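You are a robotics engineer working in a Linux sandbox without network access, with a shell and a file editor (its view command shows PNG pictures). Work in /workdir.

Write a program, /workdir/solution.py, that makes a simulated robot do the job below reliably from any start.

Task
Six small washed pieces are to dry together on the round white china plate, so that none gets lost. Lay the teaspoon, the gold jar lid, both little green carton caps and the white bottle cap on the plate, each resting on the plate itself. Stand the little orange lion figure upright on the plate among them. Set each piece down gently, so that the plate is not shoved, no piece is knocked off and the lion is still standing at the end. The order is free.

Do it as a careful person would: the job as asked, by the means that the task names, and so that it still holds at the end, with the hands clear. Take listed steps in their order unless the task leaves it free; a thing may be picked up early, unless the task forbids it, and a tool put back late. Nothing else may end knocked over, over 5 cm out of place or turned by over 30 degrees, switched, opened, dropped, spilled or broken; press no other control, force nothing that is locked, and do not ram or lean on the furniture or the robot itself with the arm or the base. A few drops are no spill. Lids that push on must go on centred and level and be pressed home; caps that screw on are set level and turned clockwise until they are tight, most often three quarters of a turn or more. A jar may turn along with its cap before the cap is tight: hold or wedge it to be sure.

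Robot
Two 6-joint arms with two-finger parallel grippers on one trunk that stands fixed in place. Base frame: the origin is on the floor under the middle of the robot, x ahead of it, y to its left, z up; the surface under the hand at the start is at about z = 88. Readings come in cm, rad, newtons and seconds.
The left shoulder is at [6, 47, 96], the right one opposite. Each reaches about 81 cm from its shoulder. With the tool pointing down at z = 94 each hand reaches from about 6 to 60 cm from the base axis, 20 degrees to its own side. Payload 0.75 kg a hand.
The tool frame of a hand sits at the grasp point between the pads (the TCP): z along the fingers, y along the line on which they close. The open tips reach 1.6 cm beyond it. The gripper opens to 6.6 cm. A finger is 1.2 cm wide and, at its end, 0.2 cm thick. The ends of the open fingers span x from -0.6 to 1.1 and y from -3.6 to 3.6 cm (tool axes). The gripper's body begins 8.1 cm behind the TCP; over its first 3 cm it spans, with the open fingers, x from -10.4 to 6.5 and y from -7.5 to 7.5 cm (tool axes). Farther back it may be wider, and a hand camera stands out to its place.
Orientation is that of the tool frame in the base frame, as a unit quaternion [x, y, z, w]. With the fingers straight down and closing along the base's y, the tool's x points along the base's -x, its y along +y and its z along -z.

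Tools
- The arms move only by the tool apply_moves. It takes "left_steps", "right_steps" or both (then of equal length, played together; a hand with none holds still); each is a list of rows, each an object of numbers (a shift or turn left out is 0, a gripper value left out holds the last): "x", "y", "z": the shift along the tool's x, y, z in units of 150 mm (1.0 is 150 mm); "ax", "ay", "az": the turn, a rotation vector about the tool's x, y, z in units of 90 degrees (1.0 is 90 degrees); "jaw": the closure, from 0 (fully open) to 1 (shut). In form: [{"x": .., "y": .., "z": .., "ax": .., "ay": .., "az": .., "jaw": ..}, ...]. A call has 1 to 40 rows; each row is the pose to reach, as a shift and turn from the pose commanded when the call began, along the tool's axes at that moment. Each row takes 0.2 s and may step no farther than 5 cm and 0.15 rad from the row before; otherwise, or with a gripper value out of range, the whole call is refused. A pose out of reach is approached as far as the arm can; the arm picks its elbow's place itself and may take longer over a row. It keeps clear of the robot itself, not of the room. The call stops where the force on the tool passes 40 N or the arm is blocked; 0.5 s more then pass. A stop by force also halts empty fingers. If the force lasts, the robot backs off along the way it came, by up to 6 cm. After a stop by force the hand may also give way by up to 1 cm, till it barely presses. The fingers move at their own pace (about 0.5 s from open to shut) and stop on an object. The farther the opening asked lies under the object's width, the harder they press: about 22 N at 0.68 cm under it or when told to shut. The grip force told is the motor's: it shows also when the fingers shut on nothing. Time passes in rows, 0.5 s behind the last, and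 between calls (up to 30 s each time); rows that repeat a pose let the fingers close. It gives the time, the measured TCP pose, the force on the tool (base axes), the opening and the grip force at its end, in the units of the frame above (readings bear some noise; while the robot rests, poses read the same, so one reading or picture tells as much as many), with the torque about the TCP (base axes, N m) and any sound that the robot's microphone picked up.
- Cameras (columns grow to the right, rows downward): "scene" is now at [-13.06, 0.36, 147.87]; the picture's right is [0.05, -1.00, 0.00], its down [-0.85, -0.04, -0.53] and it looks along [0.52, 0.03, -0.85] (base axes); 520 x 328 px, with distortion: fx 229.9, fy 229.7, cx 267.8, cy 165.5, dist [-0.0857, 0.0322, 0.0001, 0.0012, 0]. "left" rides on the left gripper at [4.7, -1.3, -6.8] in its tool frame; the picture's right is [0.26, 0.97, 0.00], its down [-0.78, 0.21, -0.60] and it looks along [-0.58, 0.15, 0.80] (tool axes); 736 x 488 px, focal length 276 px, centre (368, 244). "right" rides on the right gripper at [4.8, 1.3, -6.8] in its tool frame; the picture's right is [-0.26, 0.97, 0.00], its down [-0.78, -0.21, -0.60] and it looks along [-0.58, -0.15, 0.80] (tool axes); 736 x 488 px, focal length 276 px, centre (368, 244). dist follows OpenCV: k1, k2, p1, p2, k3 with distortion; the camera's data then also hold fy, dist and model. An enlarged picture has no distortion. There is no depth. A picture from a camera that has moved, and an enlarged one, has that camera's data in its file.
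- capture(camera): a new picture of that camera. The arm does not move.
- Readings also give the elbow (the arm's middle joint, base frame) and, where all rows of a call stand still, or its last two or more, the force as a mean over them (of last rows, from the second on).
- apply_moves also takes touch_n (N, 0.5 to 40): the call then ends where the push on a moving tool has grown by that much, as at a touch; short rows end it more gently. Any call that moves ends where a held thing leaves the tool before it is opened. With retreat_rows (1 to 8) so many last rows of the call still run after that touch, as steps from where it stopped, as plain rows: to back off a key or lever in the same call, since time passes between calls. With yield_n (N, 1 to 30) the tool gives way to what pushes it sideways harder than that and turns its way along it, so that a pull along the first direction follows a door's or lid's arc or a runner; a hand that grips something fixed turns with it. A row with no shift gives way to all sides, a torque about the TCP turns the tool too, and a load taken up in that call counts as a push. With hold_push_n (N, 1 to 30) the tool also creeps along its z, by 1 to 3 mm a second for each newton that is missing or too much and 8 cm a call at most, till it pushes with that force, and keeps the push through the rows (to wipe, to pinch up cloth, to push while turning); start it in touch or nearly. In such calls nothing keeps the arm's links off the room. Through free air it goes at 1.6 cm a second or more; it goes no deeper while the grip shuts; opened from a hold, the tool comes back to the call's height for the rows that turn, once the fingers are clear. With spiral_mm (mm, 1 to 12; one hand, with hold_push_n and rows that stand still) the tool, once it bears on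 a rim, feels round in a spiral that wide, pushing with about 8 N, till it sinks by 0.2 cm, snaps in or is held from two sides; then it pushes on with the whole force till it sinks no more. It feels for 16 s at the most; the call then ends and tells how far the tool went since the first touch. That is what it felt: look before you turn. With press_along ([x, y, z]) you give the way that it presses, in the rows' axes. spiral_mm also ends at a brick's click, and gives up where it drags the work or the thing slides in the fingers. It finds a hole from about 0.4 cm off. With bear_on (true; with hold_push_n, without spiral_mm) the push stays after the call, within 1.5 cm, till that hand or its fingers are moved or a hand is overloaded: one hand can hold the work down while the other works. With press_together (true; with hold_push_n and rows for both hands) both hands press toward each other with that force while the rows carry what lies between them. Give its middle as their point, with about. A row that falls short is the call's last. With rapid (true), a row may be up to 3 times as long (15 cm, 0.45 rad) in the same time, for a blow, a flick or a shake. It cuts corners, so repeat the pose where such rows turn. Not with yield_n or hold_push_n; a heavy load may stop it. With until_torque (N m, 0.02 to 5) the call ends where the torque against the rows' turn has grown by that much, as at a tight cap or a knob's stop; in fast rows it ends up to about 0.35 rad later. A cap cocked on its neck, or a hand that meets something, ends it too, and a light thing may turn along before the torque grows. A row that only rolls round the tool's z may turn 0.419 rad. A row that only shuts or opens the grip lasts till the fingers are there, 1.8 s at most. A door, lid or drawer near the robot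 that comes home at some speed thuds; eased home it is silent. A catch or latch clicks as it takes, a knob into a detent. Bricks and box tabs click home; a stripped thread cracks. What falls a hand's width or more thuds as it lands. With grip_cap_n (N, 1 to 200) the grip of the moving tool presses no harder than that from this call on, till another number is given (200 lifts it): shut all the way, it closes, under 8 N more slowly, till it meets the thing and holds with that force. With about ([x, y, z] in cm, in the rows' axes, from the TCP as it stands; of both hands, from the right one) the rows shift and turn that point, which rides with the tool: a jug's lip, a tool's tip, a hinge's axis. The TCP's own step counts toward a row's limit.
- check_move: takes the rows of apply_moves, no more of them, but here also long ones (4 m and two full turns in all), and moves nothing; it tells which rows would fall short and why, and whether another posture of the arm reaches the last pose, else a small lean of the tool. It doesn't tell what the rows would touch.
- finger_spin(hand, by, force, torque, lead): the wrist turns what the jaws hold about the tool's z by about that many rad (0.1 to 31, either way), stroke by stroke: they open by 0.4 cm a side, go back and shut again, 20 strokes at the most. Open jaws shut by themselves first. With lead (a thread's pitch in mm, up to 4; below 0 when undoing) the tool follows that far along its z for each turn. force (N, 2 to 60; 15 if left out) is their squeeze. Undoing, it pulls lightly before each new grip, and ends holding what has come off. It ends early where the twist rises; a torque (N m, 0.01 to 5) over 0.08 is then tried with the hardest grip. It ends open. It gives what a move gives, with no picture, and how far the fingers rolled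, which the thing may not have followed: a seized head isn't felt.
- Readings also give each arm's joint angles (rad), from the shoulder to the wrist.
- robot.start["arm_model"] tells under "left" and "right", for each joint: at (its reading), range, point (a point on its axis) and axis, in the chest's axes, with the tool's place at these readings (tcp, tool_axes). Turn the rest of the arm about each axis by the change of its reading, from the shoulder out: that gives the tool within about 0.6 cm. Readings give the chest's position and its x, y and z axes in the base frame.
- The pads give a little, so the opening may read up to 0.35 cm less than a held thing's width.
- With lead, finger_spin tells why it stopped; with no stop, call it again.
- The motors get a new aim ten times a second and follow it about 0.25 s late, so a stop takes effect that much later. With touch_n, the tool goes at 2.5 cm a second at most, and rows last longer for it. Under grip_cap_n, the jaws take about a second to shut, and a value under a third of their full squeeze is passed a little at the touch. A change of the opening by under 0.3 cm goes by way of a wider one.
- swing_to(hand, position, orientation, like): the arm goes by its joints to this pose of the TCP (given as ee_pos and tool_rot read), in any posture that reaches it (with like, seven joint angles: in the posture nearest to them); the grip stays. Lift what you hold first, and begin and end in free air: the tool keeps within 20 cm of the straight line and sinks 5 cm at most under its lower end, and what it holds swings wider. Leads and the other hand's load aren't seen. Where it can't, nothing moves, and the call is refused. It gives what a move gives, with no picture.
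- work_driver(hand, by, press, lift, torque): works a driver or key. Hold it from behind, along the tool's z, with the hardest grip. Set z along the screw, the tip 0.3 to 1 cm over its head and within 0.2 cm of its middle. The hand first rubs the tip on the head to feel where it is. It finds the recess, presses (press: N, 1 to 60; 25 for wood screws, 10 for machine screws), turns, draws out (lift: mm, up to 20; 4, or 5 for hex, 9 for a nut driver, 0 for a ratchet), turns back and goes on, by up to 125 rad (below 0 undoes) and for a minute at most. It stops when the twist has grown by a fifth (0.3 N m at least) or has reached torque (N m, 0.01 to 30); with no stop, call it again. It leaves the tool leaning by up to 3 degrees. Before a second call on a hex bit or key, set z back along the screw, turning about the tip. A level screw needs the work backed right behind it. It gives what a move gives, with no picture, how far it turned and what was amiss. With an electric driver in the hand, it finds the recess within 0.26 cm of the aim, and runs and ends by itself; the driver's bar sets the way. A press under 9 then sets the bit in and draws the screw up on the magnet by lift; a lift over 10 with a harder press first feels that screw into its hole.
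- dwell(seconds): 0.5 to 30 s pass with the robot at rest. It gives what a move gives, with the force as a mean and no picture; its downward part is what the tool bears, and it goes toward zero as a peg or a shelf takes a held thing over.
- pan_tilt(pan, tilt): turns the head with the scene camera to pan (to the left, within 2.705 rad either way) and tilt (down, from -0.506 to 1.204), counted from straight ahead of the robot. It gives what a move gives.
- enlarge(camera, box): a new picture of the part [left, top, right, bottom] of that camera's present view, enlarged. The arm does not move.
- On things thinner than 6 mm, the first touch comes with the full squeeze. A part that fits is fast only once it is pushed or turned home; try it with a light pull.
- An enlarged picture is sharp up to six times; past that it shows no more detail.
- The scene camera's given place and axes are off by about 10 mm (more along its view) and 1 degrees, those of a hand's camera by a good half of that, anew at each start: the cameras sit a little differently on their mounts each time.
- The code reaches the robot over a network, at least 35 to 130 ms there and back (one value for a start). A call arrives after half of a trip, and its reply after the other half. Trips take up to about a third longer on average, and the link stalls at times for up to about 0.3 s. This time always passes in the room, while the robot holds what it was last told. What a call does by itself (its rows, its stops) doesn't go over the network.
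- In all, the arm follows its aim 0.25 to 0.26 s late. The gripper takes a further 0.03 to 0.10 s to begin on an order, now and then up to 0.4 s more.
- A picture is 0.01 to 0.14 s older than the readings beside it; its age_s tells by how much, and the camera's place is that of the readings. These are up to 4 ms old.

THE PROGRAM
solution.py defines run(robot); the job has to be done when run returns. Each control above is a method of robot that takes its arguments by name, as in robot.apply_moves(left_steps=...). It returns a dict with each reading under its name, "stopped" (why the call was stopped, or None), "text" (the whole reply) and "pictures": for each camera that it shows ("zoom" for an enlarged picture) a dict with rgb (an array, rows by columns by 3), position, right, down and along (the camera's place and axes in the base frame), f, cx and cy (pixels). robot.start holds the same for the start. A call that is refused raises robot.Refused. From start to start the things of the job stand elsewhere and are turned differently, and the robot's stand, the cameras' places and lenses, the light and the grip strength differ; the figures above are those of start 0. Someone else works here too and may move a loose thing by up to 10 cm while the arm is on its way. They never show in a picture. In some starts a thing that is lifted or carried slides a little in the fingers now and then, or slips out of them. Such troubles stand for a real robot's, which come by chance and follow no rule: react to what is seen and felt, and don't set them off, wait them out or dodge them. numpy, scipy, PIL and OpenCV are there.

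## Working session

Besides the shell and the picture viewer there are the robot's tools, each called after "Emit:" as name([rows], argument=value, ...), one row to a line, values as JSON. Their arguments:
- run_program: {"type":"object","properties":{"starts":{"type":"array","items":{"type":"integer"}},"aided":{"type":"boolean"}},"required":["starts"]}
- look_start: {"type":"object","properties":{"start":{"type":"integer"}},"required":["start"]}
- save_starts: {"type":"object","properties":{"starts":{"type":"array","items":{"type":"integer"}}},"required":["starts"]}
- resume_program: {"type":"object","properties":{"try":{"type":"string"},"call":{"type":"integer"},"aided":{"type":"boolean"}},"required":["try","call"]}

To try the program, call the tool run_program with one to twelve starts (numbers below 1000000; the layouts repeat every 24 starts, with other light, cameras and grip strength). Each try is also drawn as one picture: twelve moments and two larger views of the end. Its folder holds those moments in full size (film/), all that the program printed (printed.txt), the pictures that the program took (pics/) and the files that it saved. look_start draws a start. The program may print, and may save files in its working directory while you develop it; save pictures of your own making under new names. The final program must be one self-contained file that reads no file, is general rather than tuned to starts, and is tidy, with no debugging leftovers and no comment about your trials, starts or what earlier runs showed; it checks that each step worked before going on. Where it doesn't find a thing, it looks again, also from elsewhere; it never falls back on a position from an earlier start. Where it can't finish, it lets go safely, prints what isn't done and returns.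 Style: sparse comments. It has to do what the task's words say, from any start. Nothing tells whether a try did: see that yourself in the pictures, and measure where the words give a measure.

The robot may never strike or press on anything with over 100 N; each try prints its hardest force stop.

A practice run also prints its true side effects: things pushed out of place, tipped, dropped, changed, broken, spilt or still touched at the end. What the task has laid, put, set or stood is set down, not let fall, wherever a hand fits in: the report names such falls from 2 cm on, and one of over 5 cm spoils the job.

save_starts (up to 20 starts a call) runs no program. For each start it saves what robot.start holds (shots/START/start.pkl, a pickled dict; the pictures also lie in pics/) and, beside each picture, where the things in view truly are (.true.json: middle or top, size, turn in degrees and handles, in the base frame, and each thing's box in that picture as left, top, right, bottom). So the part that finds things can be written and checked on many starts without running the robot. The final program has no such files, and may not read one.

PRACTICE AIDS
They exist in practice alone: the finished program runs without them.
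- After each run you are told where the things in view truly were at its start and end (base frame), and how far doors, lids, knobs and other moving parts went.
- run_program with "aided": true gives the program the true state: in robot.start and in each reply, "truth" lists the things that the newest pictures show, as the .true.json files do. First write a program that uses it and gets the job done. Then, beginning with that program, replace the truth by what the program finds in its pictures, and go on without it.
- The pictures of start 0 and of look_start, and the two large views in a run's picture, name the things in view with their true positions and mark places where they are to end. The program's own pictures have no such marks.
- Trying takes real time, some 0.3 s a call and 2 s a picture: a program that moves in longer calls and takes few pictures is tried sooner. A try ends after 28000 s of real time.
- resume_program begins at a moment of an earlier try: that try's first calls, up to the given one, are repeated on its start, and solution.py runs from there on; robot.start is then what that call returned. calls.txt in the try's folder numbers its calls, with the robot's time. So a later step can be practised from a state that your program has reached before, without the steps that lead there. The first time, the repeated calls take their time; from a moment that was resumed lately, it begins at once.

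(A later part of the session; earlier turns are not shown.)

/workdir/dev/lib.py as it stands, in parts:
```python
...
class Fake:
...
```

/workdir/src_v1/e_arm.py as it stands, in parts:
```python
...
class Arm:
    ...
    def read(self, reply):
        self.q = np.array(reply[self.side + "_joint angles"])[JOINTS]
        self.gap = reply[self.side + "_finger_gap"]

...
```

```bash
cd /workdir; cat dev/t11.py dev/moves.py dev/rel.py dev/lay.py dev/x_topple.py; diff src/c_things.py src_v1/c_things.py | head -5; ls runs/009_start7 runs/009_start7/film; cat runs/009_start7/dev.txt | cut -c1-190 | head -120
```

```text
from lib import *
exec(open('tail.py').read())
class R: pass
for s in (0,3,10,11,13,17,22,23):
    r=R(); r.start=pickle.load(open(f'/workdir/shots/{s}/start.pkl','rb')); j=Job(r); T={}
    for f in glob.glob(f'/workdir/shots/{s}/pics/*.true.json'):
        d=json.load(open(f)); d=d if isinstance(d,list) else d.get('things',d)
        for t in d: T[(t['name'],round(t['centre'][1]))]=t
    K=dict(plate=PLATE,gold=GOLD,spoon=SPOON,green=GREEN,white=WHITE,lion=LION,roll=ROLL,bottle=BOTTLE)
    A=[Thing(K[k],np.r_[t['centre'][:2],88.],rot(UP*np.radians(t['yaw']))) for k in K for t in T.values() if kind_of(t)==k]
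    j.plate=A[0]; j.tall=[t for t in A if t.kind in(ROLL,BOTTLE)]; j.pieces=[t for t in A if t.kind in PIECES]
    j.bare=lambda th: all(gap_between(th,t)>3 for t in j.things()) and th.discs()[:,0].min()>29
    print(s,_fmt(j.plate))
    for _ in range(12):
        t0=time.time(); p=j.next_plan()
        if p is None: break
        print('  %.1fs %s %s r%.1f,%.1f twist %.1f lean %.2f cost %.2f'%(time.time()-t0,p.arm.side,p.piece.kind.name[:5],*(p.goal.pos-j.plate.pos)[:2],wrap(p.heading-p.arm.radial(p.piece.pos)),p.lean,p.cost)); j.pieces[j.pieces.index(p.piece)]=p.goal
    print('  left:',[t.kind.name for t in j.pieces if not j.done(t)],'mingap %.2f'%min(gap_between(a,b) for a,b in itertools.combinations(j.pieces,2)))
from lib import *
# print every change of the true place of the plate (or of a named kind)
def moves(run,kinds=('plate',),tol=0.05):
    st,L=rec(run); last={}
    for i,(n,kw,d) in enumerate(L):
        for t in d.get('truth') or []:
            k=kind_of(t)
            if k in kinds:
                v=np.r_[t['centre'],t['yaw']/10,t.get('tilt',0)/10]
                if k not in last or np.abs(v-last[k]).max()>tol: print(run,i+1,n,k,t['centre'],t['yaw'],t.get('tilt'))
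                last[k]=v
if __name__=='__main__':
    for r in sys.argv[2:]: moves(r,sys.argv[1].split(','))
from lib import *
import re
def releases(run):
    st,L=rec(run)
    for line in open(f'/workdir/runs/{run}/dev.txt'):
        m=re.match(r'\s*(\d+) put (\w+) .*?<(\w+) ([\d.]+),([-\d.]+),([\d.]+)',line)
        if m:
            i=int(m[1]); k={'teasp':'spoon'}.get(m[3],m[3]); p=np.array([float(m[4]),float(m[5])]); o=[]
            for c in (i-1,i,i+2,i+3):
                T=[t for t in L[min(c,len(L))-1][2].get('truth') or [] if kind_of(t)==k]
                if T: t=min(T,key=lambda t:apart(t['centre'],p)); o.append('%s t%d'%(t['centre'],t['tilt']))
            print(run[4:],i,k,m[2],m[6],' '.join(o))
for r in sys.argv[1:]: releases(r)
import json,glob,numpy as np
for s in range(24):
    T={}
    for f in glob.glob(f'/workdir/shots/{s}/pics/*.true.json'):
        d=json.load(open(f)); d=d if isinstance(d,list) else d.get('things',d)
        for t in d: T[(t['name'],round(t['centre'][1]))]=t
    o=f'{s:2d}'
    for n in('side plate','lion straw topper','teaspoon','gold','kitchen roll'):
        c=[t for k,t in T.items() if k[0]==n or (n=='gold' and k[0]=='lid' and t['size'][0]>5)]
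        if not c: o+=' | '+n[:4]+' ?'; continue
        t=c[0]; x,y=t['centre'][:2]
        o+=f" | {n[:4]} {x:.0f},{y:.0f}"
        if n in('side plate','lion straw topper'): o+=f" L{np.hypot(x-6,y-47):.0f}"
        if n in('side plate','teaspoon','gold'): o+=f" R{np.hypot(x-6,y+47):.0f}"
        if n in('teaspoon','lion straw topper'): o+=f" y{t['yaw']:.0f}"
    print(o)


def _topple(self):
    for arm in self.arms:
        arm.go_home()
    self.aim_head(0.0, 0.8)
    self.survey()
    self.calibrate()
    lion = [t for t in self.pieces if t.kind is LION][0]
    arm = self.arms[0]
    k = int(abs(lion.pos[0]) * 10) % 2
    heading = arm.radial(lion.pos)
    plan = Plan(0, arm, lion, lion, heading, 0.1 if k else 0.6, 5.4)
    self.pick(plan)
    arm.glide(raised(arm.pose, 1.5) + [0, 0, 0, 0, 0.6 if k else -0.6], pace=1.0)
    arm.set_gap(6.6); arm.held = None
    self.park(arm)
    self.survey()
    for tw in (0, 1.0):
        self.travel(arm, arm.drawn_in(np.r_[lion.pos[:2], 99, heading + tw, 0.3]), hand_points(OPEN), self.tall)
        arm.look()
    self.park(arm)
Job.run = _topple
5,7d4
<     """A sort of thing. Its outline is that of the convex `parts` and shows in the colour `channel`;
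<     `discs` (offset along x, radius) cover its footprint; `body` holds points on its outside.
<     It is gripped at `grip`, where it is `width` wide, with the tips `depth` beyond that point."""
8a6,7
runs/009_start7:
calls.txt
dev.txt
film
film.png
log.pkl
pics
printed.txt
solution.py

runs/009_start7/film:
00_0s.png
01_26s.png
02_51s.png
03_73s.png
04_89s.png
05_121s.png
06_149s.png
07_178s.png
08_221s.png
09_265s.png
10_315s.png
11_359s.png
  8 survey <plate 50.32,0.84,88.00 yaw-0 tilt0 s0.45> <kitch 63.75,25.25,88.00 yaw0 tilt0 s0.92> <spray 65.17,-22.61,88.00 yaw90 tilt0 s0.00> <gold 50.25,-21.63,88.00 yaw-0 tilt0 s0.94> <tea
  9 glide left [ 0.06 -0.05 -0.01] [-0.84 -2.99  3.74  2.93 -1.03  1.08] [[-0.25 -1.2   0.    0.    0.    0.  ] [ 0.    0.    1.12  0.    0.    0.  ]]
 11 glide left [-0.06  0.09 -0.04] [-1.6   3.88 -7.37  4.28  2.55 -0.57] [[-0.25  0.35  0.    0.    0.    0.  ] [-0.48  0.   -1.09  0.    0.    0.  ]]
 13 glide left [-0.1  -0.07  0.02] [-1.61 -3.55  6.31 -2.41 -7.71 -1.44] [[-0.25  0.35  0.    0.    0.    0.  ] [-0.96  0.   -1.09  0.    0.    0.  ]]
 15 glide left [-0.08 -0.06  0.07] [-1.08 -0.83  3.05 -1.85 -4.57 -3.59] [[-0.25  0.02  0.    0.    0.    0.  ] [-1.29  0.   -0.17  0.    0.    0.  ]]
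 17 glide left [0.02 0.06 0.13] [ 0.51  1.78  1.71  1.81 -3.77  1.09] [[-0.1   0.74  0.    0.    0.    0.  ] [-1.29  0.    0.34  0.    0.    0.  ]]
 19 glide left [ 0.07  0.11 -0.05] [ 1.73 -4.36  5.41  0.73 -9.38  0.36] [[ 0.42 -1.01  0.    0.    0.    0.  ] [-1.29  0.    1.96  0.    0.    0.  ]]
 21 glide left [-0.16  0.09 -0.08] [-2.84 -1.12 -0.92  1.93 -7.24 -1.93] [[ 0.42 -1.45  0.    0.    0.    0.  ] [-2.14  0.    1.69  0.    0.    0.  ]]
 23 glide left [-0.14  0.05 -0.13] [ 3.26  1.7  -5.68 -3.07 -2.3   2.09] [[ 0.42 -1.45  0.    0.    0.    0.  ] [-1.16  0.68 -0.02  0.    0.    0.  ]]
 24 glide right [-0.07  0.02 -0.1 ] [-1.37 -4.18  2.45  0.08 -6.72 -1.16] [[-0.41 -1.67  0.    0.    0.    0.  ] [ 0.    0.    0.74  0.    0.    0.  ]]
 26 glide right [-0.04 -0.05 -0.02] [-0.89  1.32 -2.83  2.43 -0.6  -4.73] [[-0.68 -1.14  0.    0.    0.    0.  ] [ 0.    0.   -0.11  0.    0.    0.  ]]
 28 glide right [-0.04  0.02  0.34] [ 0.15  3.43  5.99 -2.26 -4.53  1.45] [[-0.68 -1.14  0.    0.    0.    0.  ] [ 0.05  0.   -0.11  0.    0.    0.  ]]
 30 glide right [-0.09  0.02  0.11] [ 1.4   0.88  0.16 -6.86 -4.4   1.47] [[-0.68 -0.79  0.    0.    0.    0.  ] [ 0.46  0.   -0.07  0.    0.    0.  ]]
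 32 glide right [-0.02 -0.01  0.03] [ 0.61  1.86 -2.69 -2.95  2.39 -1.13] [[-0.49 -0.05  0.    0.    0.    0.  ] [ 0.46  0.   -0.87  0.    0.    0.  ]]
 34 glide right [ 0.03 -0.1  -0.02] [  1.45  -4.92   7.79  -0.52 -11.42   0.73] [[-0.06 -2.01  0.    0.    0.    0.  ] [ 0.46  0.    1.46  0.    0.    0.  ]]
 36 glide right [-0.05 -0.15 -0.08] [ 0.63  0.37 -3.21  3.07 -2.59  2.85] [[-0.06 -1.87  0.    0.    0.    0.  ] [ 0.65  0.    0.5   0.    0.    0.  ]]
 38 glide right [-0.07  0.04 -0.02] [ 1.66  1.71 -1.88 -4.92 -0.27  5.55] [[-0.06 -1.87  0.    0.    0.    0.  ] [ 1.15  0.68 -0.06  0.    0.    0.  ]]
 42 survey <plate 50.32,0.84,88.00 yaw-0 tilt0 s0.45> <kitch 63.75,25.25,88.00 yaw0 tilt0 s0.92> <spray 65.17,-22.61,88.00 yaw90 tilt0 s0.00> <gold 50.25,-21.63,88.00 yaw-0 tilt0 s0.94> <tea
 42 calibrated <plate 50.32,0.84,88.00 yaw-0 tilt0 s0.45> <kitch 63.75,25.25,88.00 yaw0 tilt0 s0.92> <spray 65.17,-22.61,88.00 yaw90 tilt0 s0.00> <gold 50.25,-21.63,88.00 yaw-0 tilt0 s0.94> 
 42 plan right <gold 50.43,-21.76,88.00 yaw0 tilt0 s0.96> -> <gold 53.33,-3.11,89.25 yaw36 tilt0 s0.00> twist 0.00 lean 0.50 gap 6.6 cost 1.00
 43 glide right [ 0.03 -0.04 -0.01] [ 0.09  0.8  -2.34  3.35  3.61 -2.71] [[-0.03 -1.55  0.    0.    0.    0.  ] [ 1.15  0.68 -0.77  0.    0.    0.  ]]
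 44 sight <gold 50.43,-21.76,88.00 yaw0 tilt0 s0.96> <gold 50.51,-21.76,88.00 yaw0 tilt0 s0.82>
 45 glide right [0.07 0.08 0.12] [-0.02  0.05  3.49 -3.36 -0.44  0.63] [[-0.03 -1.53  1.05  0.    0.    0.  ] [ 1.15  0.68 -0.77  0.    0.    0.  ]]
 46 sight <gold 50.51,-21.76,88.00 yaw0 tilt0 s0.82> <gold 50.47,-21.79,88.00 yaw0 tilt0 s0.85>
 47 glide right [0.01 0.06 0.03] [ 0.06 -0.32  1.14 -4.46  0.28  5.79] [[-0.03 -1.66  1.39  0.    0.    0.  ] [ 1.15  0.68 -0.77  0.    0.    0.  ]]
 48 sink right 0.32 89.89 -0.10
 48 grasp [-0.03  0.06  0.1 ] [ 50.16 -21.96  89.99   0.52   0.5 ]
 49 gap 6.00
 50 glide right [-0.02  0.03  0.06] [ 0.06  1.76 -1.18 -3.39  1.5   3.71] [[-0.01 -1.66  1.39  0.    0.    0.  ] [ 1.15  1.39 -1.12  0.    0.    0.  ]]
 51 glide right [-0.09  0.04  0.19] [ 0.03  6.12 -6.24 -5.74  3.99  7.47] [[-0.01  0.79  1.39  0.    0.    0.  ] [ 1.15  1.39 -2.99  0.    0.    0.  ]]
 52 load <gold 53.44,-3.16,91.25 yaw13 tilt0 s0.00> <gold 53.29,-3.30,91.33 yaw13 tilt1 s0.96>
 53 plate <plate 50.26,0.93,88.00 yaw-0 tilt0 s1.00> <plate 50.27,0.91,88.00 yaw0 tilt0 s0.42> <plate 50.25,0.94,88.00 yaw0 tilt0 s0.82> [<plate 50.25,0.94,88.00 yaw0 tilt0 s0.82> <plate 53.
 54 glide right [ 0.01  0.02 -0.09] [ 0.11 -1.71  0.12 -0.78  1.23 -0.44] [[-0.01  0.79  1.42  0.    0.    0.  ] [ 1.15  1.39 -2.99  0.    0.    0.  ]]
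 55 glide right [ 0.05 -0.03  0.08] [ 0.11  2.8  -3.58  3.22  4.43 -0.44] [[-0.01  1.91  0.35  0.    0.    0.  ] [ 1.15  1.39 -2.99  0.    0.    0.  ]]
 56 sink right 0.20 90.95 -0.26
 57 sink right 0.40 90.97 -0.04
 58 sink right 0.60 90.94 0.13
 59 sink right 0.80 90.98 0.37
 59 put False [-0.13 -0.07  0.01] <gold 53.48,-3.02,89.27 yaw13 tilt1 s0.00> <plate 50.26,0.93,88.00 yaw-0 tilt0 s1.00>
 62 glide right [-0.02  0.07  0.06] [-1.89  0.84 -0.52  3.22  2.28 -4.43] [[-0.01  1.91  0.35  0.    0.    0.  ] [ 0.58  1.73 -3.15  0.    0.    0.  ]]
 63 glide right [ 0.03 -0.05  0.05] [ 1.73 -3.12  3.75  1.12 -4.45  5.74] [[-0.01  1.91  0.35  0.    0.    0.  ] [ 1.1   0.48 -3.15  0.    0.    0.  ]]
 67 survey <plate 50.25,0.86,88.00 yaw0 tilt0 s1.00> <kitch 65.25,26.25,88.00 yaw0 tilt0 s0.94> <spray 65.80,-22.59,88.00 yaw90 tilt0 s0.00> <gold 53.97,-2.86,88.62 yaw0 tilt0 s0.92> <teasp 
 67 plan right <teasp 33.80,-30.40,88.00 yaw20 tilt0 s1.00> -> <teasp 49.85,0.40,88.99 yaw41 tilt0 s0.00> twist -0.19 lean 0.50 gap 2.6 cost 1.21
 68 glide right [ 0.02  0.02 -0.12] [ 3.19 -5.1   1.88 -8.51 -0.69 10.92] [[ 0.95 -0.13  0.91  0.    0.    0.  ] [ 1.1   0.48 -3.15  0.    0.    0.  ]]
 69 sight <teasp 33.80,-30.40,88.00 yaw20 tilt0 s1.00> <teasp 34.76,-30.29,88.00 yaw21 tilt0 s0.74>
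 70 glide right [-0.06 -0.01 -0.11] [  3.17  -1.67  -1.44 -13.09   1.48  18.44] [[ 0.95 -0.8   0.48  0.    0.    0.  ] [ 2.05  0.48 -3.15  0.    0.    0.  ]]
 71 sight <teasp 34.76,-30.29,88.00 yaw21 tilt0 s0.74> <teasp 34.64,-30.32,88.00 yaw21 tilt0 s0.53>
 72 glide right [-0.03 -0.06 -0.15] [ 3.37 -2.22 -3.71 -5.62  6.11  6.43] [[ 1.96 -1.68 -0.63  0.    0.    0.  ] [ 2.05  0.48 -3.15  0.    0.    0.  ]]
 73 sink right 0.50 89.87 -0.12
 73 grasp [0.02 0.02 0.12] [ 33.78 -30.65  89.99   0.37   0.5 ]
 74 gap 0.53
 75 glide right [0.04 0.04 0.17] [-0.6   2.32  4.12 -0.57 -4.87 -1.48] [[ 1.78 -1.68 -0.63  0.    0.    0.  ] [ 2.05  1.41 -1.91  0.    0.    0.  ]]
 76 glide right [-0.16  0.11  0.22] [-2.56  4.72 -1.91 -1.62 -0.17 -1.09] [[ 1.01  0.21 -0.63  0.    0.    0.  ] [ 2.05  1.41 -2.48  0.    0.    0.  ]]
 77 load <teasp 49.98,0.31,91.18 yaw41 tilt0 s0.00> <teasp 50.06,0.30,90.80 yaw40 tilt0 s0.74>
 78 plate <plate 50.25,0.86,88.00 yaw0 tilt0 s1.00> <plate 50.32,0.88,88.00 yaw0 tilt0 s0.48> <plate 50.24,0.86,88.00 yaw-0 tilt0 s0.78> [<plate 50.24,0.86,88.00 yaw-0 tilt0 s0.78> <plate 67
 79 glide right [ 0.05 -0.07  0.06] [ 0.94  3.23 -4.84  1.67  4.18  0.65] [[ 1.3   0.21 -2.08  0.    0.    0.  ] [ 2.05  1.41 -2.48  0.    0.    0.  ]]
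 80 glide right [-0.05  0.1  -0.01] [-2.06 -3.84  7.32  1.31 -5.98  0.96] [[ 1.3   0.21  0.11  0.    0.    0.  ] [ 1.43  1.41 -2.48  0.    0.    0.  ]]
 81 sink right 0.20 91.42 -0.05
 82 sink right 0.40 91.17 -0.10
 83 sink right 0.60 90.92 -0.15
 84 sink right 0.80 90.58 -0.30
 85 sink right 1.00 90.54 -0.13
 85 put False [-0.08  0.11  0.62] <teasp 49.93,0.27,88.37 yaw41 tilt0 s0.00> <plate 50.25,0.86,88.00 yaw0 tilt0 s1.00>
 88 glide right [-0.11  0.06 -0.03] [-2.06  2.21 -5.17  0.8   3.85  2.37] [[ 0.68  0.21  0.11  0.    0.    0.  ] [ 1.43  2.29 -4.04  0.    0.    0.  ]]
 89 glide right [-0.01  0.04  0.01] [-3.27 -2.12  1.75  1.12 -2.45 -1.26] [[ 0.68  0.21  0.11  0.    0.    0.  ] [ 0.45  1.44 -3.51  0.    0.    0.  ]]
 93 survey <plate 50.25,0.86,88.00 yaw0 tilt0 s1.00> <kitch 65.25,26.25,88.00 yaw0 tilt0 s0.94> <spray 65.80,-22.59,88.00 yaw90 tilt0 s0.00> <gold 53.96,-2.86,88.62 yaw0 tilt0 s0.88> <teasp 
 93 plan left <green 39.32,16.23,88.00 yaw0 tilt0 s1.00> -> <green 53.40,7.56,89.50 yaw19 tilt0 s0.00> twist -0.60 lean 0.40 gap 4.6 cost 1.15
 94 glide left [ 0.1  -0.02  0.05] [ 1.85 -2.56  4.92 -1.73 -3.23  2.93] [[ 0.98 -2.48  0.    0.    0.    0.  ] [-1.16  0.68  1.46  0.    0.    0.  ]]
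 95 sight <green 39.32,16.23,88.00 yaw0 tilt0 s1.00> <green 39.27,16.27,88.00 yaw-0 tilt0 s0.94>
 96 glide left [-0.04 -0.02  0.01] [ 0.86  1.12 -2.34 -6.52  1.57  0.59] [[ 0.98 -2.03 -0.7   0.    0.    0.  ] [-0.9   0.68  1.46  0.    0.    0.  ]]
 97 sight <green 39.27,16.27,88.00 yaw-0 tilt0 s0.94> <green 39.26,16.22,88.00 yaw-0 tilt0 s0.97>
 98 glide left [ 0.01 -0.01  0.03] [-0.25  0.68 -0.2   0.16  0.83 -4.58] [[ 0.9  -1.76 -0.76  0.    0.    0.  ] [-0.9   0.68  1.46  0.    0.    0.  ]]
 99 sink left 0.32 90.03 0.03
 99 grasp [ 0.03 -0.03 -0.03] [39.19 16.51 90.   -1.35  0.4 ]
100 gap 2.63
101 glide left [-0.01  0.09 -0.06] [ 0.74 -0.56 -0.51  2.68 -2.14 -4.32] [[ 1.13 -1.76 -0.76  0.    0.    0.  ] [-0.9   0.45  1.31  0.    0.    0.  ]]
102 glide left [-0.11 -0.05  0.12] [-0.72  2.88 -1.33 -3.47 -1.73  0.29] [[ 0.91 -0.61 -0.76  0.    0.    0.  ] [-0.9   0.45  0.91  0.    0.    0.  ]]
103 load <green 53.47,7.63,91.21 yaw20 tilt0 s0.00> <green 53.43,7.71,91.23 yaw20 tilt1 s0.98>
104 plate <plate 50.25,0.86,88.00 yaw0 tilt0 s1.00> <plate 50.14,0.87,88.00 yaw-0 tilt0 s0.47> <plate 50.25,0.87,88.00 yaw0 tilt0 s0.92> [<plate 50.25,0.87,88.00 yaw-0 tilt0 s0.92> <plate 66
105 glide left [-0.11 -0.04  0.13] [-0.42  3.82 -3.02 -4.27 -0.4   2.32] [[ 0.78  0.92 -0.76  0.    0.    0.  ] [-0.9   0.45  0.    0.    0.    0.  ]]
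106 glide left [ 0.06 -0.02  0.24] [ 1.58  0.52  6.1  -4.33 -4.51 -2.11] [[ 1.26  1.13  1.07  0.    0.    0.  ] [-0.9   0.45  0.    0.    0.    0.  ]]
107 sink left 0.20 91.21 -0.13
108 sink left 0.40 91.18 0.04
109 sink left 0.60 91.20 0.25
110 sink left 0.80 91.21 0.46
110 put False [-0.04  0.17  0.07] <green 53.43,7.38,89.43 yaw20 tilt1 s0.00> <plate 50.25,0.86,88.00 yaw0 tilt0 s1.00>
113 glide left [-0.12 -0.01 -0.14] [-0.42 -0.93 -1.99 -2.97 -2.67  4.12] [[ 1.26  1.13  1.07  0.    0.    0.  ] [-1.03  0.08 -0.6   0.    0.    0.  ]]
114 glide left [-0.11 -0.05 -0.  ] [-0.09  0.77 -0.55 -3.87 -3.55  1.29] [[ 1.26  1.13  1.07  0.    0.    0.  ] [-1.06  0.39 -0.6   0.    0.    0.  ]]
118 survey <plate 50.31,1.25,88.00 yaw-0 tilt0 s1.00> <kitch 65.25,26.25,88.00 yaw0 tilt0 s0.94> <spray 65.80,-22.59,88.00 yaw90 tilt0 s0.00> <gold 53.84,-2.64,88.62 yaw0 tilt0 s0.91> <teasp
118 plan right <green 40.41,-19.82,88.00 yaw0 tilt0 s1.00> -> <green 48.24,-4.38,88.98 yaw40 tilt0 s0.00> twist 0.00 lean 0.30 gap 4.6 cost 1.75
119 glide right [0.06 0.12 0.02] [ 0.26 -2.01  2.91 -3.76  2.04  2.32] [[ 0.76 -0.6   0.11  0.    0.    0.  ] [ 0.45  1.44 -2.64  0.    0.    0.  ]]
120 sight <green 40.41,-19.82,88.00 yaw0 tilt0 s1.00> <green 40.46,-19.79,88.00 yaw-0 tilt0 s0.98>
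121 glide right [-0.08 -0.02 -0.05] [-1.8   1.04 -3.2   3.28  1.14  2.22] [[ 0.22 -0.18 -0.85  0.    0.    0.  ] [ 0.45  1.44 -2.64  0.    0.    0.  ]]
122 sight <green 40.46,-19.79,88.00 yaw-0 tilt0 s0.98> <green 40.45,-19.79,88.00 yaw-0 tilt0 s0.99>
123 glide right [0.03 0.06 0.04] [ 0.16 -0.57  2.04 -2.7  -0.48  2.16] [[ 0.26 -0.41 -0.24  0.    0.    0.  ] [ 0.45  1.44 -2.64  0.    0.    0.  ]]
124 sink right 0.31 90.04 0.05
124 grasp [-0.01  0.03 -0.05] [ 40.31 -19.9   89.99   0.67   0.3 ]
125 gap 2.61
126 glide right [-0.04  0.01  0.08] [-1.84  3.73 -3.25  3.29  3.49 -0.82] [[ 0.26 -0.41 -0.24  0.    0.    0.  ] [ 0.45  2.93 -3.61  0.    0.    0.  ]]
127 glide right [-0.06  0.02  0.08] [ 0.08  2.05 -1.62 -2.91 -0.17  5.59] [[ 0.29  0.41 -0.24  0.    0.    0.  ] [ 0.45  2.93 -4.1   0.    0.    0.  ]]
128 load <green 48.27,-4.36,91.29 yaw41 tilt0 s0.00> <green 48.27,-4.37,91.51 yaw41 tilt2 s1.00>
129 plate <plate 50.31,1.25,88.00 yaw-0 tilt0 s1.00> <plate 50.37,1.25,88.00 yaw-0 tilt0 s0.74> <plate 50.31,1.25,88.00 yaw-0 tilt0 s0.88> [<plate 50.31,1.25,88.00 yaw-0 tilt0 s0.88> <plate 
130 glide right [-0.06  0.04 -0.08] [-0.36 -4.75  6.71 -2.14 -7.33 -3.07] [[ 0.18  0.41  1.78  0.    0.    0.  ] [ 0.45  2.93 -4.1   0.    0.    0.  ]]
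131 glide right [-0.02 -0.02 -0.04] [-0.36  1.53 -4.12  0.89  3.1   2.78] [[ 0.07  1.02  0.54  0.    0.    0.  ] [ 0.45  2.93 -4.1   0.    0.    0.  ]]
132 sink right 0.20 90.79 -0.11
133 sink right 0.40 90.38 -0.32
134 sink right 0.60 90.38 -0.12
135 sink right 0.80 90.27 -0.03
136 sink right 1.00 90.23 0.13
136 put False [ 0.1  -0.12  0.33] <green 48.15,-4.26,88.65 yaw24 tilt0 s0.00> <plate 50.31,1.25,88.00 yaw-0 tilt0 s1.00>
139 glide right [-0.04  0.08 -0.11] [-2.37 -1.35 -1.05  2.59  2.35 -4.95] [[ 0.07  1.02  0.54  0.    0.    0.  ] [-0.26  2.39 -4.41  0.    0.    0.  ]]
140 glide right [-0.    0.08 -0.01] [-0.27 -3.12  1.75 -3.88 -2.45  1.74] [[ 0.07  1.02  0.54  0.    0.    0.  ] [-0.34  1.14 -4.41  0.    0.    0.  ]]
144 survey <plate 50.30,1.18,88.00 yaw0 tilt0 s1.00> <kitch 65.25,26.25,88.00 yaw0 tilt0 s0.94> <spray 65.80,-22.59,88.00 yaw90 tilt0 s0.00> <gold 53.79,-2.69,88.62 yaw0 tilt0 s0.92> <teasp 
144 plan left <white 30.34,12.19,88.00 yaw0 tilt0 s1.00> -> <white 49.24,7.60,89.32 yaw52 tilt0 s0.00> twist 0.00 lean 0.30 gap 5.4 cost 0.60
145 glide left [-0.07 -0.03 -0.02] [-2.19  2.08 -3.96  1.36  5.1  -4.33] [[ 0.6   1.96  1.07  0.    0.    0.  ] [-1.06  0.39 -1.78  0.    0.    0.  ]]
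146 sight <white 30.34,12.19,88.00 yaw0 tilt0 s1.00> <white 30.32,12.14,88.00 yaw-0 tilt0 s0.74>
147 glide left [-0.    0.08 -0.14] [ 0.73 -2.91 -0.15  0.84 -2.76 -2.72] [[ 0.82  0.8   1.02  0.    0.    0.  ] [-1.06  0.39 -1.78  0.    0.    0.  ]]
148 sight <white 30.32,12.14,88.00 yaw-0 tilt0 s0.74> <white 30.33,12.09,88.00 yaw0 tilt0 s0.74>
149 glide left [ 0.05 -0.04 -0.05] [ 0.1  -3.24  3.22  1.15 -1.82 -1.59] [[ 0.82 -0.5   1.99  0.    0.    0.  ] [-1.06  0.39 -1.78  0.    0.    0.  ]]
150 sink left 0.40 89.94 -0.05
```

View /workdir/runs/009_start7/film.png

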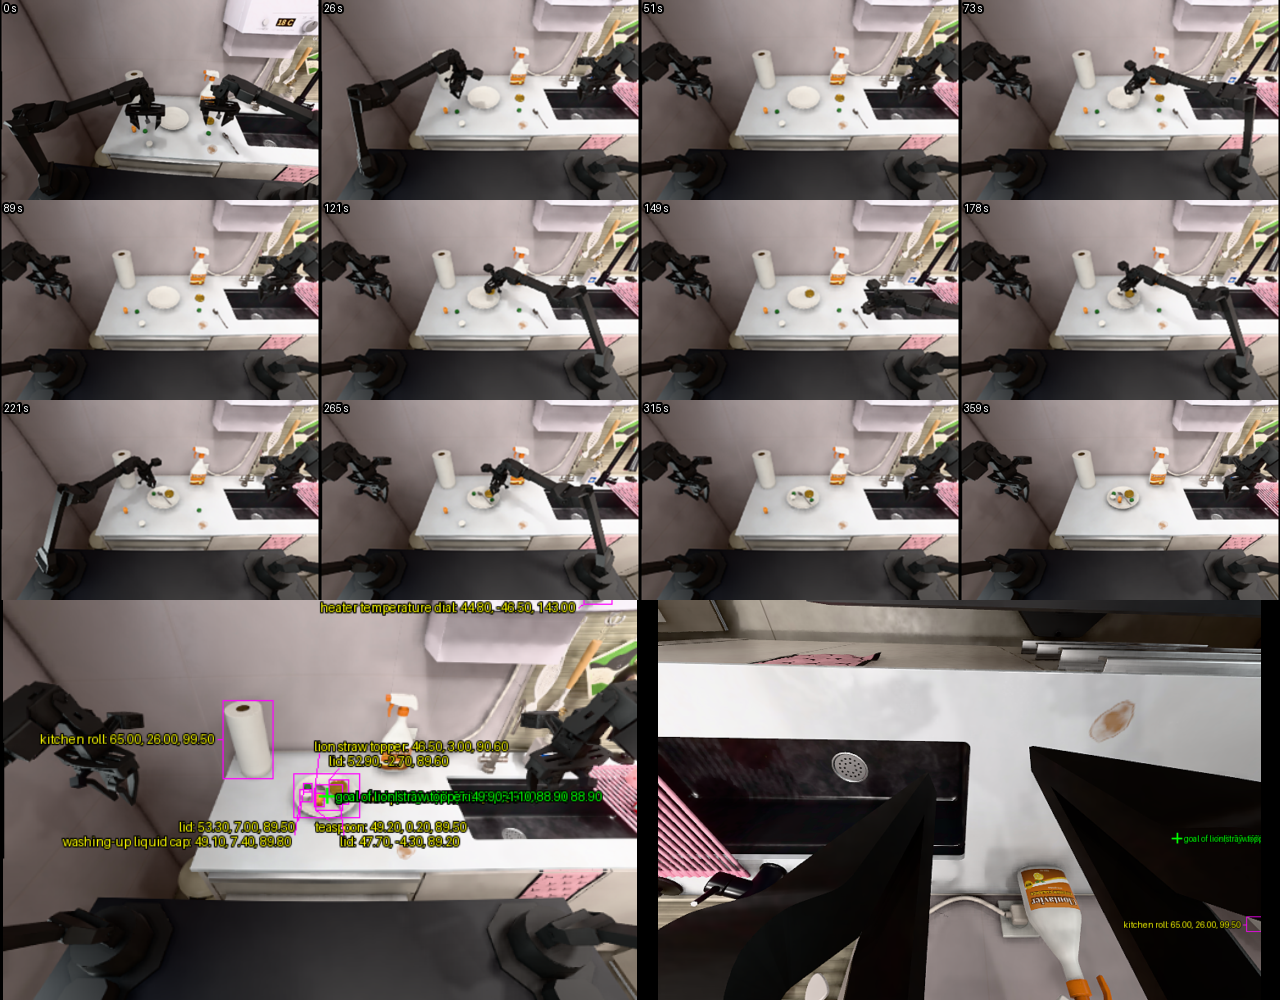

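```bash
cd /workdir/dev; python rel.py 009_start7 009_start4 009_start16 009_start13; python moves.py plate 009_start7 009_start4 009_start16 | cut -c1-120; cat mkset.py; python lay.py
```

```text
start7 59 gold False 89.27 [53.1, -3.2, 90.0] t1 [53.2, -3.2, 90.0] t1 [53.2, -3.1, 89.6] t6 [53.2, -3.1, 89.6] t6
start7 85 spoon False 88.37 [49.0, -0.3, 89.6] t4 [49.0, -0.3, 89.6] t4 [49.1, -0.3, 89.5] t3 [49.1, -0.3, 89.5] t3
start7 110 green False 89.43 [53.1, 7.1, 90.0] t1 [53.1, 7.1, 90.0] t1 [53.2, 7.0, 89.5] t16 [53.2, 7.1, 89.5] t16
start7 136 green False 88.65 [47.8, -4.5, 89.2] t2 [47.8, -4.4, 89.2] t2 [47.8, -4.5, 89.2] t0 [47.8, -4.5, 89.2] t0
start7 162 white False 89.10 [49.0, 7.4, 90.2] t3 [49.0, 7.4, 90.1] t3 [49.1, 7.4, 89.8] t12 [49.1, 7.4, 89.8] t12
start7 187 lion False 88.61 [46.4, 3.1, 90.6] t1 [46.4, 3.1, 90.6] t1 [46.5, 3.0, 90.6] t0 [46.5, 3.0, 90.6] t0
start4 58 gold False 89.25 [36.3, -1.7, 89.9] t1 [36.3, -1.6, 89.9] t1 [36.2, -1.5, 89.7] t7 [36.2, -1.5, 89.7] t7
start4 82 spoon False 89.43 [27.7, 3.7, 89.8] t3 [27.7, 3.7, 89.8] t3 [27.7, 3.7, 89.8] t3 [27.7, 3.7, 89.8] t3
start4 107 green True 88.63 [32.3, 6.8, 89.2] t0 [32.4, 6.8, 89.2] t0 [32.4, 6.8, 89.2] t0 [32.4, 6.8, 89.2] t0
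start4 133 green True 88.79 [30.3, -2.6, 89.2] t1 [30.3, -2.6, 89.2] t1 [30.2, -2.6, 89.2] t0 [30.2, -2.6, 89.2] t0
start4 158 white True 89.03 [36.3, 4.7, 89.8] t11 [36.3, 4.7, 89.8] t9 [36.2, 4.6, 89.5] t0 [36.2, 4.6, 89.5] t0
start4 184 lion True 88.52 [31.7, 2.2, 90.6] t0 [31.7, 2.1, 90.6] t0 [31.7, 2.1, 90.6] t0 [31.7, 2.1, 90.6] t0
start16 60 gold False 89.03 [34.7, -1.9, 89.8] t3 [34.7, -1.9, 89.7] t4 [34.7, -1.8, 89.6] t6 [34.7, -1.8, 89.6] t6
start16 85 spoon False 88.48 [34.9, 3.3, 89.3] t3 [34.9, 3.3, 89.3] t3 [34.9, 3.3, 89.3] t0 [34.9, 3.3, 89.3] t0
start16 111 green False 88.57 [40.7, 0.1, 89.2] t1 [40.7, 0.1, 89.2] t1 [40.8, 0.0, 89.2] t0 [40.8, 0.0, 89.2] t0
start16 136 green True 89.37 [31.1, 7.5, 89.7] t0 [31.2, 7.6, 89.7] t0 [31.3, 7.6, 89.4] t12 [31.3, 7.6, 89.4] t12
start16 160 white False 89.02 [41.0, 6.4, 90.1] t1 [41.0, 6.4, 90.0] t1 [41.0, 6.3, 89.8] t8 [41.0, 6.3, 89.8] t10
start16 186 lion False 88.50 [36.2, 7.2, 90.7] t2 [36.2, 7.2, 90.6] t2 [36.2, 7.2, 90.6] t0 [36.2, 7.2, 90.6] t0
start13 58 gold False 89.42 [50.3, -2.0, 90.2] t0 [50.4, -1.9, 90.1] t1 [50.5, -1.8, 89.7] t8 [50.5, -1.8, 89.7] t8
start13 83 green False 89.16 [49.2, 8.4, 89.9] t1 [49.2, 8.4, 89.8] t1 [49.4, 8.1, 89.5] t15 [49.4, 8.1, 89.5] t15
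start13 109 green False 88.84 [47.4, 2.9, 89.4] t2 [47.4, 2.9, 89.4] t2 [47.5, 3.0, 89.4] t9 [47.5, 3.0, 89.4] t9
start13 134 white False 89.36 [58.0, 8.4, 90.5] t0 [58.0, 8.4, 90.4] t0 [57.9, 8.2, 89.9] t16 [57.9, 8.2, 89.9] t16
start13 159 lion False 88.65 [52.0, 4.4, 90.7] t3 [52.0, 4.4, 90.7] t3 [51.9, 4.3, 90.6] t0 [51.9, 4.3, 90.6] t0
009_start7 1 swing_to plate [49.9, 0.7, 89.0] 14.0 0
009_start7 61 apply_moves plate [49.9, 0.6, 89.0] 15.0 0
009_start7 110 apply_moves plate [49.8, 0.7, 89.0] 14.0 0
009_start7 111 apply_moves plate [49.8, 0.7, 89.0] 13.0 0
009_start7 112 apply_moves plate [50.0, 1.0, 89.0] 11.0 0
009_start7 133 apply_moves plate [49.9, 1.0, 89.0] 11.0 0
009_start7 138 apply_moves plate [49.9, 0.9, 89.0] 11.0 0
009_start7 164 apply_moves plate [49.9, 1.2, 89.0] 10.0 0
009_start7 187 apply_moves plate [49.9, 1.1, 89.0] 10.0 0
009_start4 1 swing_to plate [32.3, 2.0, 89.0] -170.0 0
009_start4 56 apply_moves plate [32.3, 1.9, 89.0] -169.0 0
009_start4 57 apply_moves plate [32.3, 1.9, 89.2] -169.0 2
009_start4 59 apply_moves plate [32.3, 1.9, 89.0] -169.0 0
009_start4 60 apply_moves plate [32.2, 1.9, 89.0] -168.0 0
009_start16 1 swing_to plate [35.6, 3.1, 89.0] -176.0 0
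009_start16 59 apply_moves plate [35.6, 3.1, 89.1] -176.0 1
009_start16 60 apply_moves plate [35.6, 3.1, 89.1] -176.0 2
009_start16 61 apply_moves plate [35.6, 3.1, 89.0] -176.0 0
009_start16 111 apply_moves plate [35.6, 3.1, 89.0] -177.0 0
009_start16 113 apply_moves plate [35.9, 3.0, 89.0] -177.0 0
009_start16 134 apply_moves plate [35.8, 3.0, 89.0] -177.0 0
009_start16 135 apply_moves plate [35.7, 2.9, 89.0] -179.0 0
009_start16 136 apply_moves plate [35.6, 2.9, 89.0] 180.0 0
009_start16 137 apply_moves plate [35.6, 2.9, 89.1] 179.0 1
009_start16 138 apply_moves plate [35.6, 2.9, 89.0] 179.0 0
009_start16 159 apply_moves plate [35.6, 2.9, 89.1] 178.0 1
009_start16 160 apply_moves plate [35.6, 3.0, 89.3] 178.0 3
009_start16 162 apply_moves plate [35.8, 3.2, 89.1] 176.0 1
009_start16 163 apply_moves plate [35.8, 3.2, 89.0] 176.0 0
from lib import *
import os
# head tiles with calibrated eye and truth
for run in sys.argv[1:]:
    j=replay(run,43); st,L=rec(run); out=[]; k=0
    while k<len(L)-3:
        if all(L[k+i][0]=='enlarge' for i in range(4)):
            T={}
            for i in range(4):
                for t in L[k+i][2].get('truth') or []: T[(t['name'],tuple(np.round(t['centre'])))]=t
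            out.append((k,[L[k+i][2]['pictures']['zoom'] for i in range(4)],list(T.values()))); k+=4
        else: k+=1
    pickle.dump((j.head.x,out),open(f'set_{run}.pkl','wb')); print(run,len(out))
 0 | side 42,-6 L64 R55 | lion 57,4 L67 y34 | teas 29,-33 R27 y-41 | gold 50,-22 R51 | kitc 65,26
 1 | side 41,1 L58 R59 | lion 59,11 L64 y-115 | teas 29,-22 R34 y-99 | gold 50,-17 R53 | kitc 65,31
 2 | side 45,-6 L66 R56 | lion 57,14 L61 y-25 | teas 42,-29 R40 y9 | gold 55,-22 R55 | kitc ?
 3 | side 49,9 L57 R70 | lion 51,40 L46 y82 | teas 31,-18 R38 y110 | gold 50,-12 R56 | kitc 65,36
 4 | side 32,2 L52 R56 | lion 58,22 L58 y-163 | teas 32,-23 R36 y-110 | gold 50,-17 R53 | kitc 65,31
 5 | side 47,0 L62 R62 | lion 51,24 L50 y7 | teas 35,-22 R39 y-2 | gold 50,-17 R53 | kitc 65,31
 6 | side 51,-2 L66 R63 | lion 45,21 L47 y156 | teas 42,-32 R39 y93 | gold 50,-22 R51 | kitc 65,26
 7 | side 50,1 L64 R65 | lion 39,22 L41 y29 | teas 34,-31 R32 y20 | gold 50,-22 R51 | kitc 65,26
 8 | side 47,5 L59 R67 | lion 49,30 L46 y-122 | teas 36,-29 R35 y116 | gold 50,-17 R53 | kitc 65,31
 9 | side 41,5 L54 R63 | lion 37,35 L34 y-29 | teas 39,-21 R42 y158 | gold 50,-12 R56 | kitc 65,36
10 | side 55,2 L66 R69 | lion 52,22 L52 y99 | teas 36,-16 R43 y-73 | gold 55,-17 R57 | kitc ?
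11 | side 55,10 L61 R75 | lion 45,38 L41 y134 | teas 37,-23 R39 y-36 | gold 50,-12 R56 | kitc 65,36
12 | side 47,0 L62 R63 | lion 38,27 L38 y-85 | teas 33,-25 R35 y53 | gold 50,-17 R53 | kitc 65,31
13 | side 54,3 L65 R69 | lion 36,10 L47 y-24 | teas 42,-34 R38 y-1 | gold 50,-22 R51 | kitc 65,26
14 | side 42,5 L55 R64 | lion 52,25 L51 y-38 | teas 33,-23 R36 y-156 | gold 50,-12 R56 | kitc 65,36
15 | side 38,1 L56 R58 | lion 47,25 L46 y-53 | teas 28,-29 R28 y97 | gold 50,-17 R53 | kitc 65,31
16 | side 36,3 L53 R58 | lion 59,11 L64 y-20 | teas 27,-27 R29 y-96 | gold 50,-17 R53 | kitc 65,31
17 | side 50,-6 L69 R60 | lion 58,8 L64 y54 | teas 41,-34 R38 y74 | gold 50,-22 R51 | kitc 65,26
18 | side 43,4 L57 R63 | lion 60,14 L63 y-61 | teas 32,-23 R35 y-116 | gold 50,-17 R53 | kitc 65,31
19 | side 45,4 L58 R64 | lion 36,26 L37 y-108 | teas 31,-26 R33 y42 | gold 50,-17 R53 | kitc 65,31
20 | side 40,0 L58 R58 | lion 54,27 L52 y101 | teas 37,-24 R38 y-124 | gold 50,-17 R53 | kitc 65,31
21 | side 45,7 L56 R66 | lion 59,17 L61 y-94 | teas 32,-29 R31 y-50 | gold 50,-17 R53 | kitc 65,31
22 | side 45,-4 L64 R58 | lion 56,27 L54 y66 | teas 30,-25 R32 y-55 | gold 50,-22 R51 | kitc 65,26
23 | side 47,6 L58 R67 | lion 62,19 L63 y-107 | teas 39,-25 R39 y-34 | gold 50,-17 R53 | kitc 65,31
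```

```bash
cd /workdir/dev; grep -h -e sight -e load ../runs/009_*/dev.txt | grep -e lion -e teasp -e white | cut -c1-130
cat > t23.py <<'E'
from lib import *
# detectors on logged hand pictures, calibrated with the v1 code
import subprocess
run=sys.argv[1]
g={}
for f in sorted(glob.glob('/workdir/src_v1/[a-z]_*.py')): exec(compile(open(f).read(),f,'exec'),g)
g['dev']=lambda *a:None
j=g['Job'](Fake(run,43))
try: j.run()
except End: pass
pickle.dump([j.head.x]+[(a.eye.x,a.eye.offset,a.eye.bias,a.eye.frame) for a in j.arms],open(f'cal_{run}.pkl','wb'))
print(run,j.head.x)
E
for r in 009_start7 009_start4 009_start16 009_start13; do python t23.py $r; done
```

```text
119 sight <white 30.18,11.84,88.00 yaw-0 tilt0 s0.97> <white 30.24,11.77,88.00 yaw-0 tilt0 s0.77>
121 sight <white 30.24,11.77,88.00 yaw-0 tilt0 s0.77> <white 30.23,11.75,88.00 yaw0 tilt0 s0.84>
127 load <white 58.10,8.03,91.15 yaw18 tilt0 s0.00> <white 58.10,8.05,91.20 yaw18 tilt0 s0.90>
144 sight <lion 35.68,10.33,88.00 yaw-24 tilt0 s0.97> <lion 35.69,10.30,88.00 yaw-24 tilt0 s1.00>
146 sight <lion 35.69,10.30,88.00 yaw-24 tilt0 s1.00> <lion 35.69,10.30,88.00 yaw-24 tilt0 s1.00>
152 load <lion 52.00,4.14,91.24 yaw-16 tilt0 s0.00> <lion 51.93,4.10,91.39 yaw-17 tilt2 s1.00>
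 70 sight <teasp 27.20,-27.40,88.00 yaw-95 tilt0 s1.00> <teasp 27.49,-27.44,88.00 yaw-96 tilt0 s0.52>
 72 sight <teasp 27.49,-27.44,88.00 yaw-96 tilt0 s0.52> <teasp 27.52,-27.39,88.00 yaw-96 tilt0 s0.56>
 78 load <teasp 35.31,2.78,91.27 yaw-179 tilt0 s0.00> <teasp 36.18,2.68,90.71 yaw-173 tilt14 s0.46>
146 sight <white 30.65,16.68,88.00 yaw0 tilt0 s1.00> <white 30.67,16.58,88.00 yaw0 tilt0 s0.71>
148 sight <white 30.67,16.58,88.00 yaw0 tilt0 s0.71> <white 30.68,16.60,88.00 yaw0 tilt0 s0.86>
154 load <white 41.57,6.04,91.33 yaw-32 tilt0 s0.00> <white 41.55,6.16,91.30 yaw-32 tilt2 s0.92>
170 sight <lion 59.76,10.85,88.00 yaw-17 tilt0 s0.96> <lion 59.70,10.93,88.00 yaw-21 tilt0 s1.00>
172 sight <lion 59.70,10.93,88.00 yaw-21 tilt0 s1.00> <lion 59.71,10.92,88.00 yaw-20 tilt0 s0.99>
178 load <lion 36.96,6.70,92.46 yaw-38 tilt0 s0.00> <lion 37.00,6.74,92.45 yaw-38 tilt2 s0.98>
 68 sight <teasp 32.60,-21.20,88.00 yaw-110 tilt0 s1.00> <teasp 32.67,-22.04,88.00 yaw-111 tilt0 s0.43>
 70 sight <teasp 32.67,-22.04,88.00 yaw-111 tilt0 s0.43> <teasp 32.73,-22.12,88.00 yaw-110 tilt0 s0.39>
 76 load <teasp 28.16,3.56,91.27 yaw-109 tilt0 s0.00> <teasp 28.04,2.97,91.51 yaw-111 tilt1 s0.66>
143 sight <white 30.44,17.08,88.00 yaw0 tilt0 s1.00> <white 30.46,17.05,88.00 yaw0 tilt0 s0.66>
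145 sight <white 30.46,17.05,88.00 yaw0 tilt0 s0.66> <white 30.46,17.06,88.00 yaw0 tilt0 s0.87>
151 load <white 36.84,4.73,91.22 yaw-20 tilt0 s0.00> <white 36.76,4.62,91.47 yaw-20 tilt21 s0.71>
168 sight <lion 58.36,21.98,88.00 yaw-166 tilt0 s1.00> <lion 58.25,21.98,88.00 yaw-163 tilt0 s0.97>
170 sight <lion 58.25,21.98,88.00 yaw-163 tilt0 s0.97> <lion 58.25,21.98,88.00 yaw-163 tilt0 s0.99>
176 load <lion 32.13,2.34,91.45 yaw-180 tilt0 s0.00> <lion 32.24,2.35,91.43 yaw178 tilt2 s0.86>
 69 sight <teasp 33.80,-30.40,88.00 yaw20 tilt0 s1.00> <teasp 34.76,-30.29,88.00 yaw21 tilt0 s0.74>
 71 sight <teasp 34.76,-30.29,88.00 yaw21 tilt0 s0.74> <teasp 34.64,-30.32,88.00 yaw21 tilt0 s0.53>
 77 load <teasp 49.98,0.31,91.18 yaw41 tilt0 s0.00> <teasp 50.06,0.30,90.80 yaw40 tilt0 s0.74>
146 sight <white 30.34,12.19,88.00 yaw0 tilt0 s1.00> <white 30.32,12.14,88.00 yaw-0 tilt0 s0.74>
148 sight <white 30.32,12.14,88.00 yaw-0 tilt0 s0.74> <white 30.33,12.09,88.00 yaw0 tilt0 s0.74>
154 load <white 49.22,7.64,91.21 yaw12 tilt0 s0.00> <white 49.22,7.65,91.18 yaw12 tilt0 s0.96>
172 sight <lion 38.90,22.55,88.00 yaw24 tilt0 s1.00> <lion 38.83,22.52,88.00 yaw29 tilt0 s1.00>
174 sight <lion 38.83,22.52,88.00 yaw29 tilt0 s1.00> <lion 38.84,22.51,88.00 yaw29 tilt0 s1.00>
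180 load <lion 46.75,3.48,91.18 yaw-16 tilt0 s0.00> <lion 46.77,3.47,91.14 yaw-15 tilt1 s0.95>
009_start7 [ 0.01 -0.01  0.    0.33  0.72 -1.45]
009_start4 [-0.    0.    0.01  1.01  0.41  1.3 ]
009_start16 [ 0.    0.02  0.   -0.    0.99  1.81]
009_start13 [-0.01  0.   -0.    0.26  0.41  1.8 ]
```

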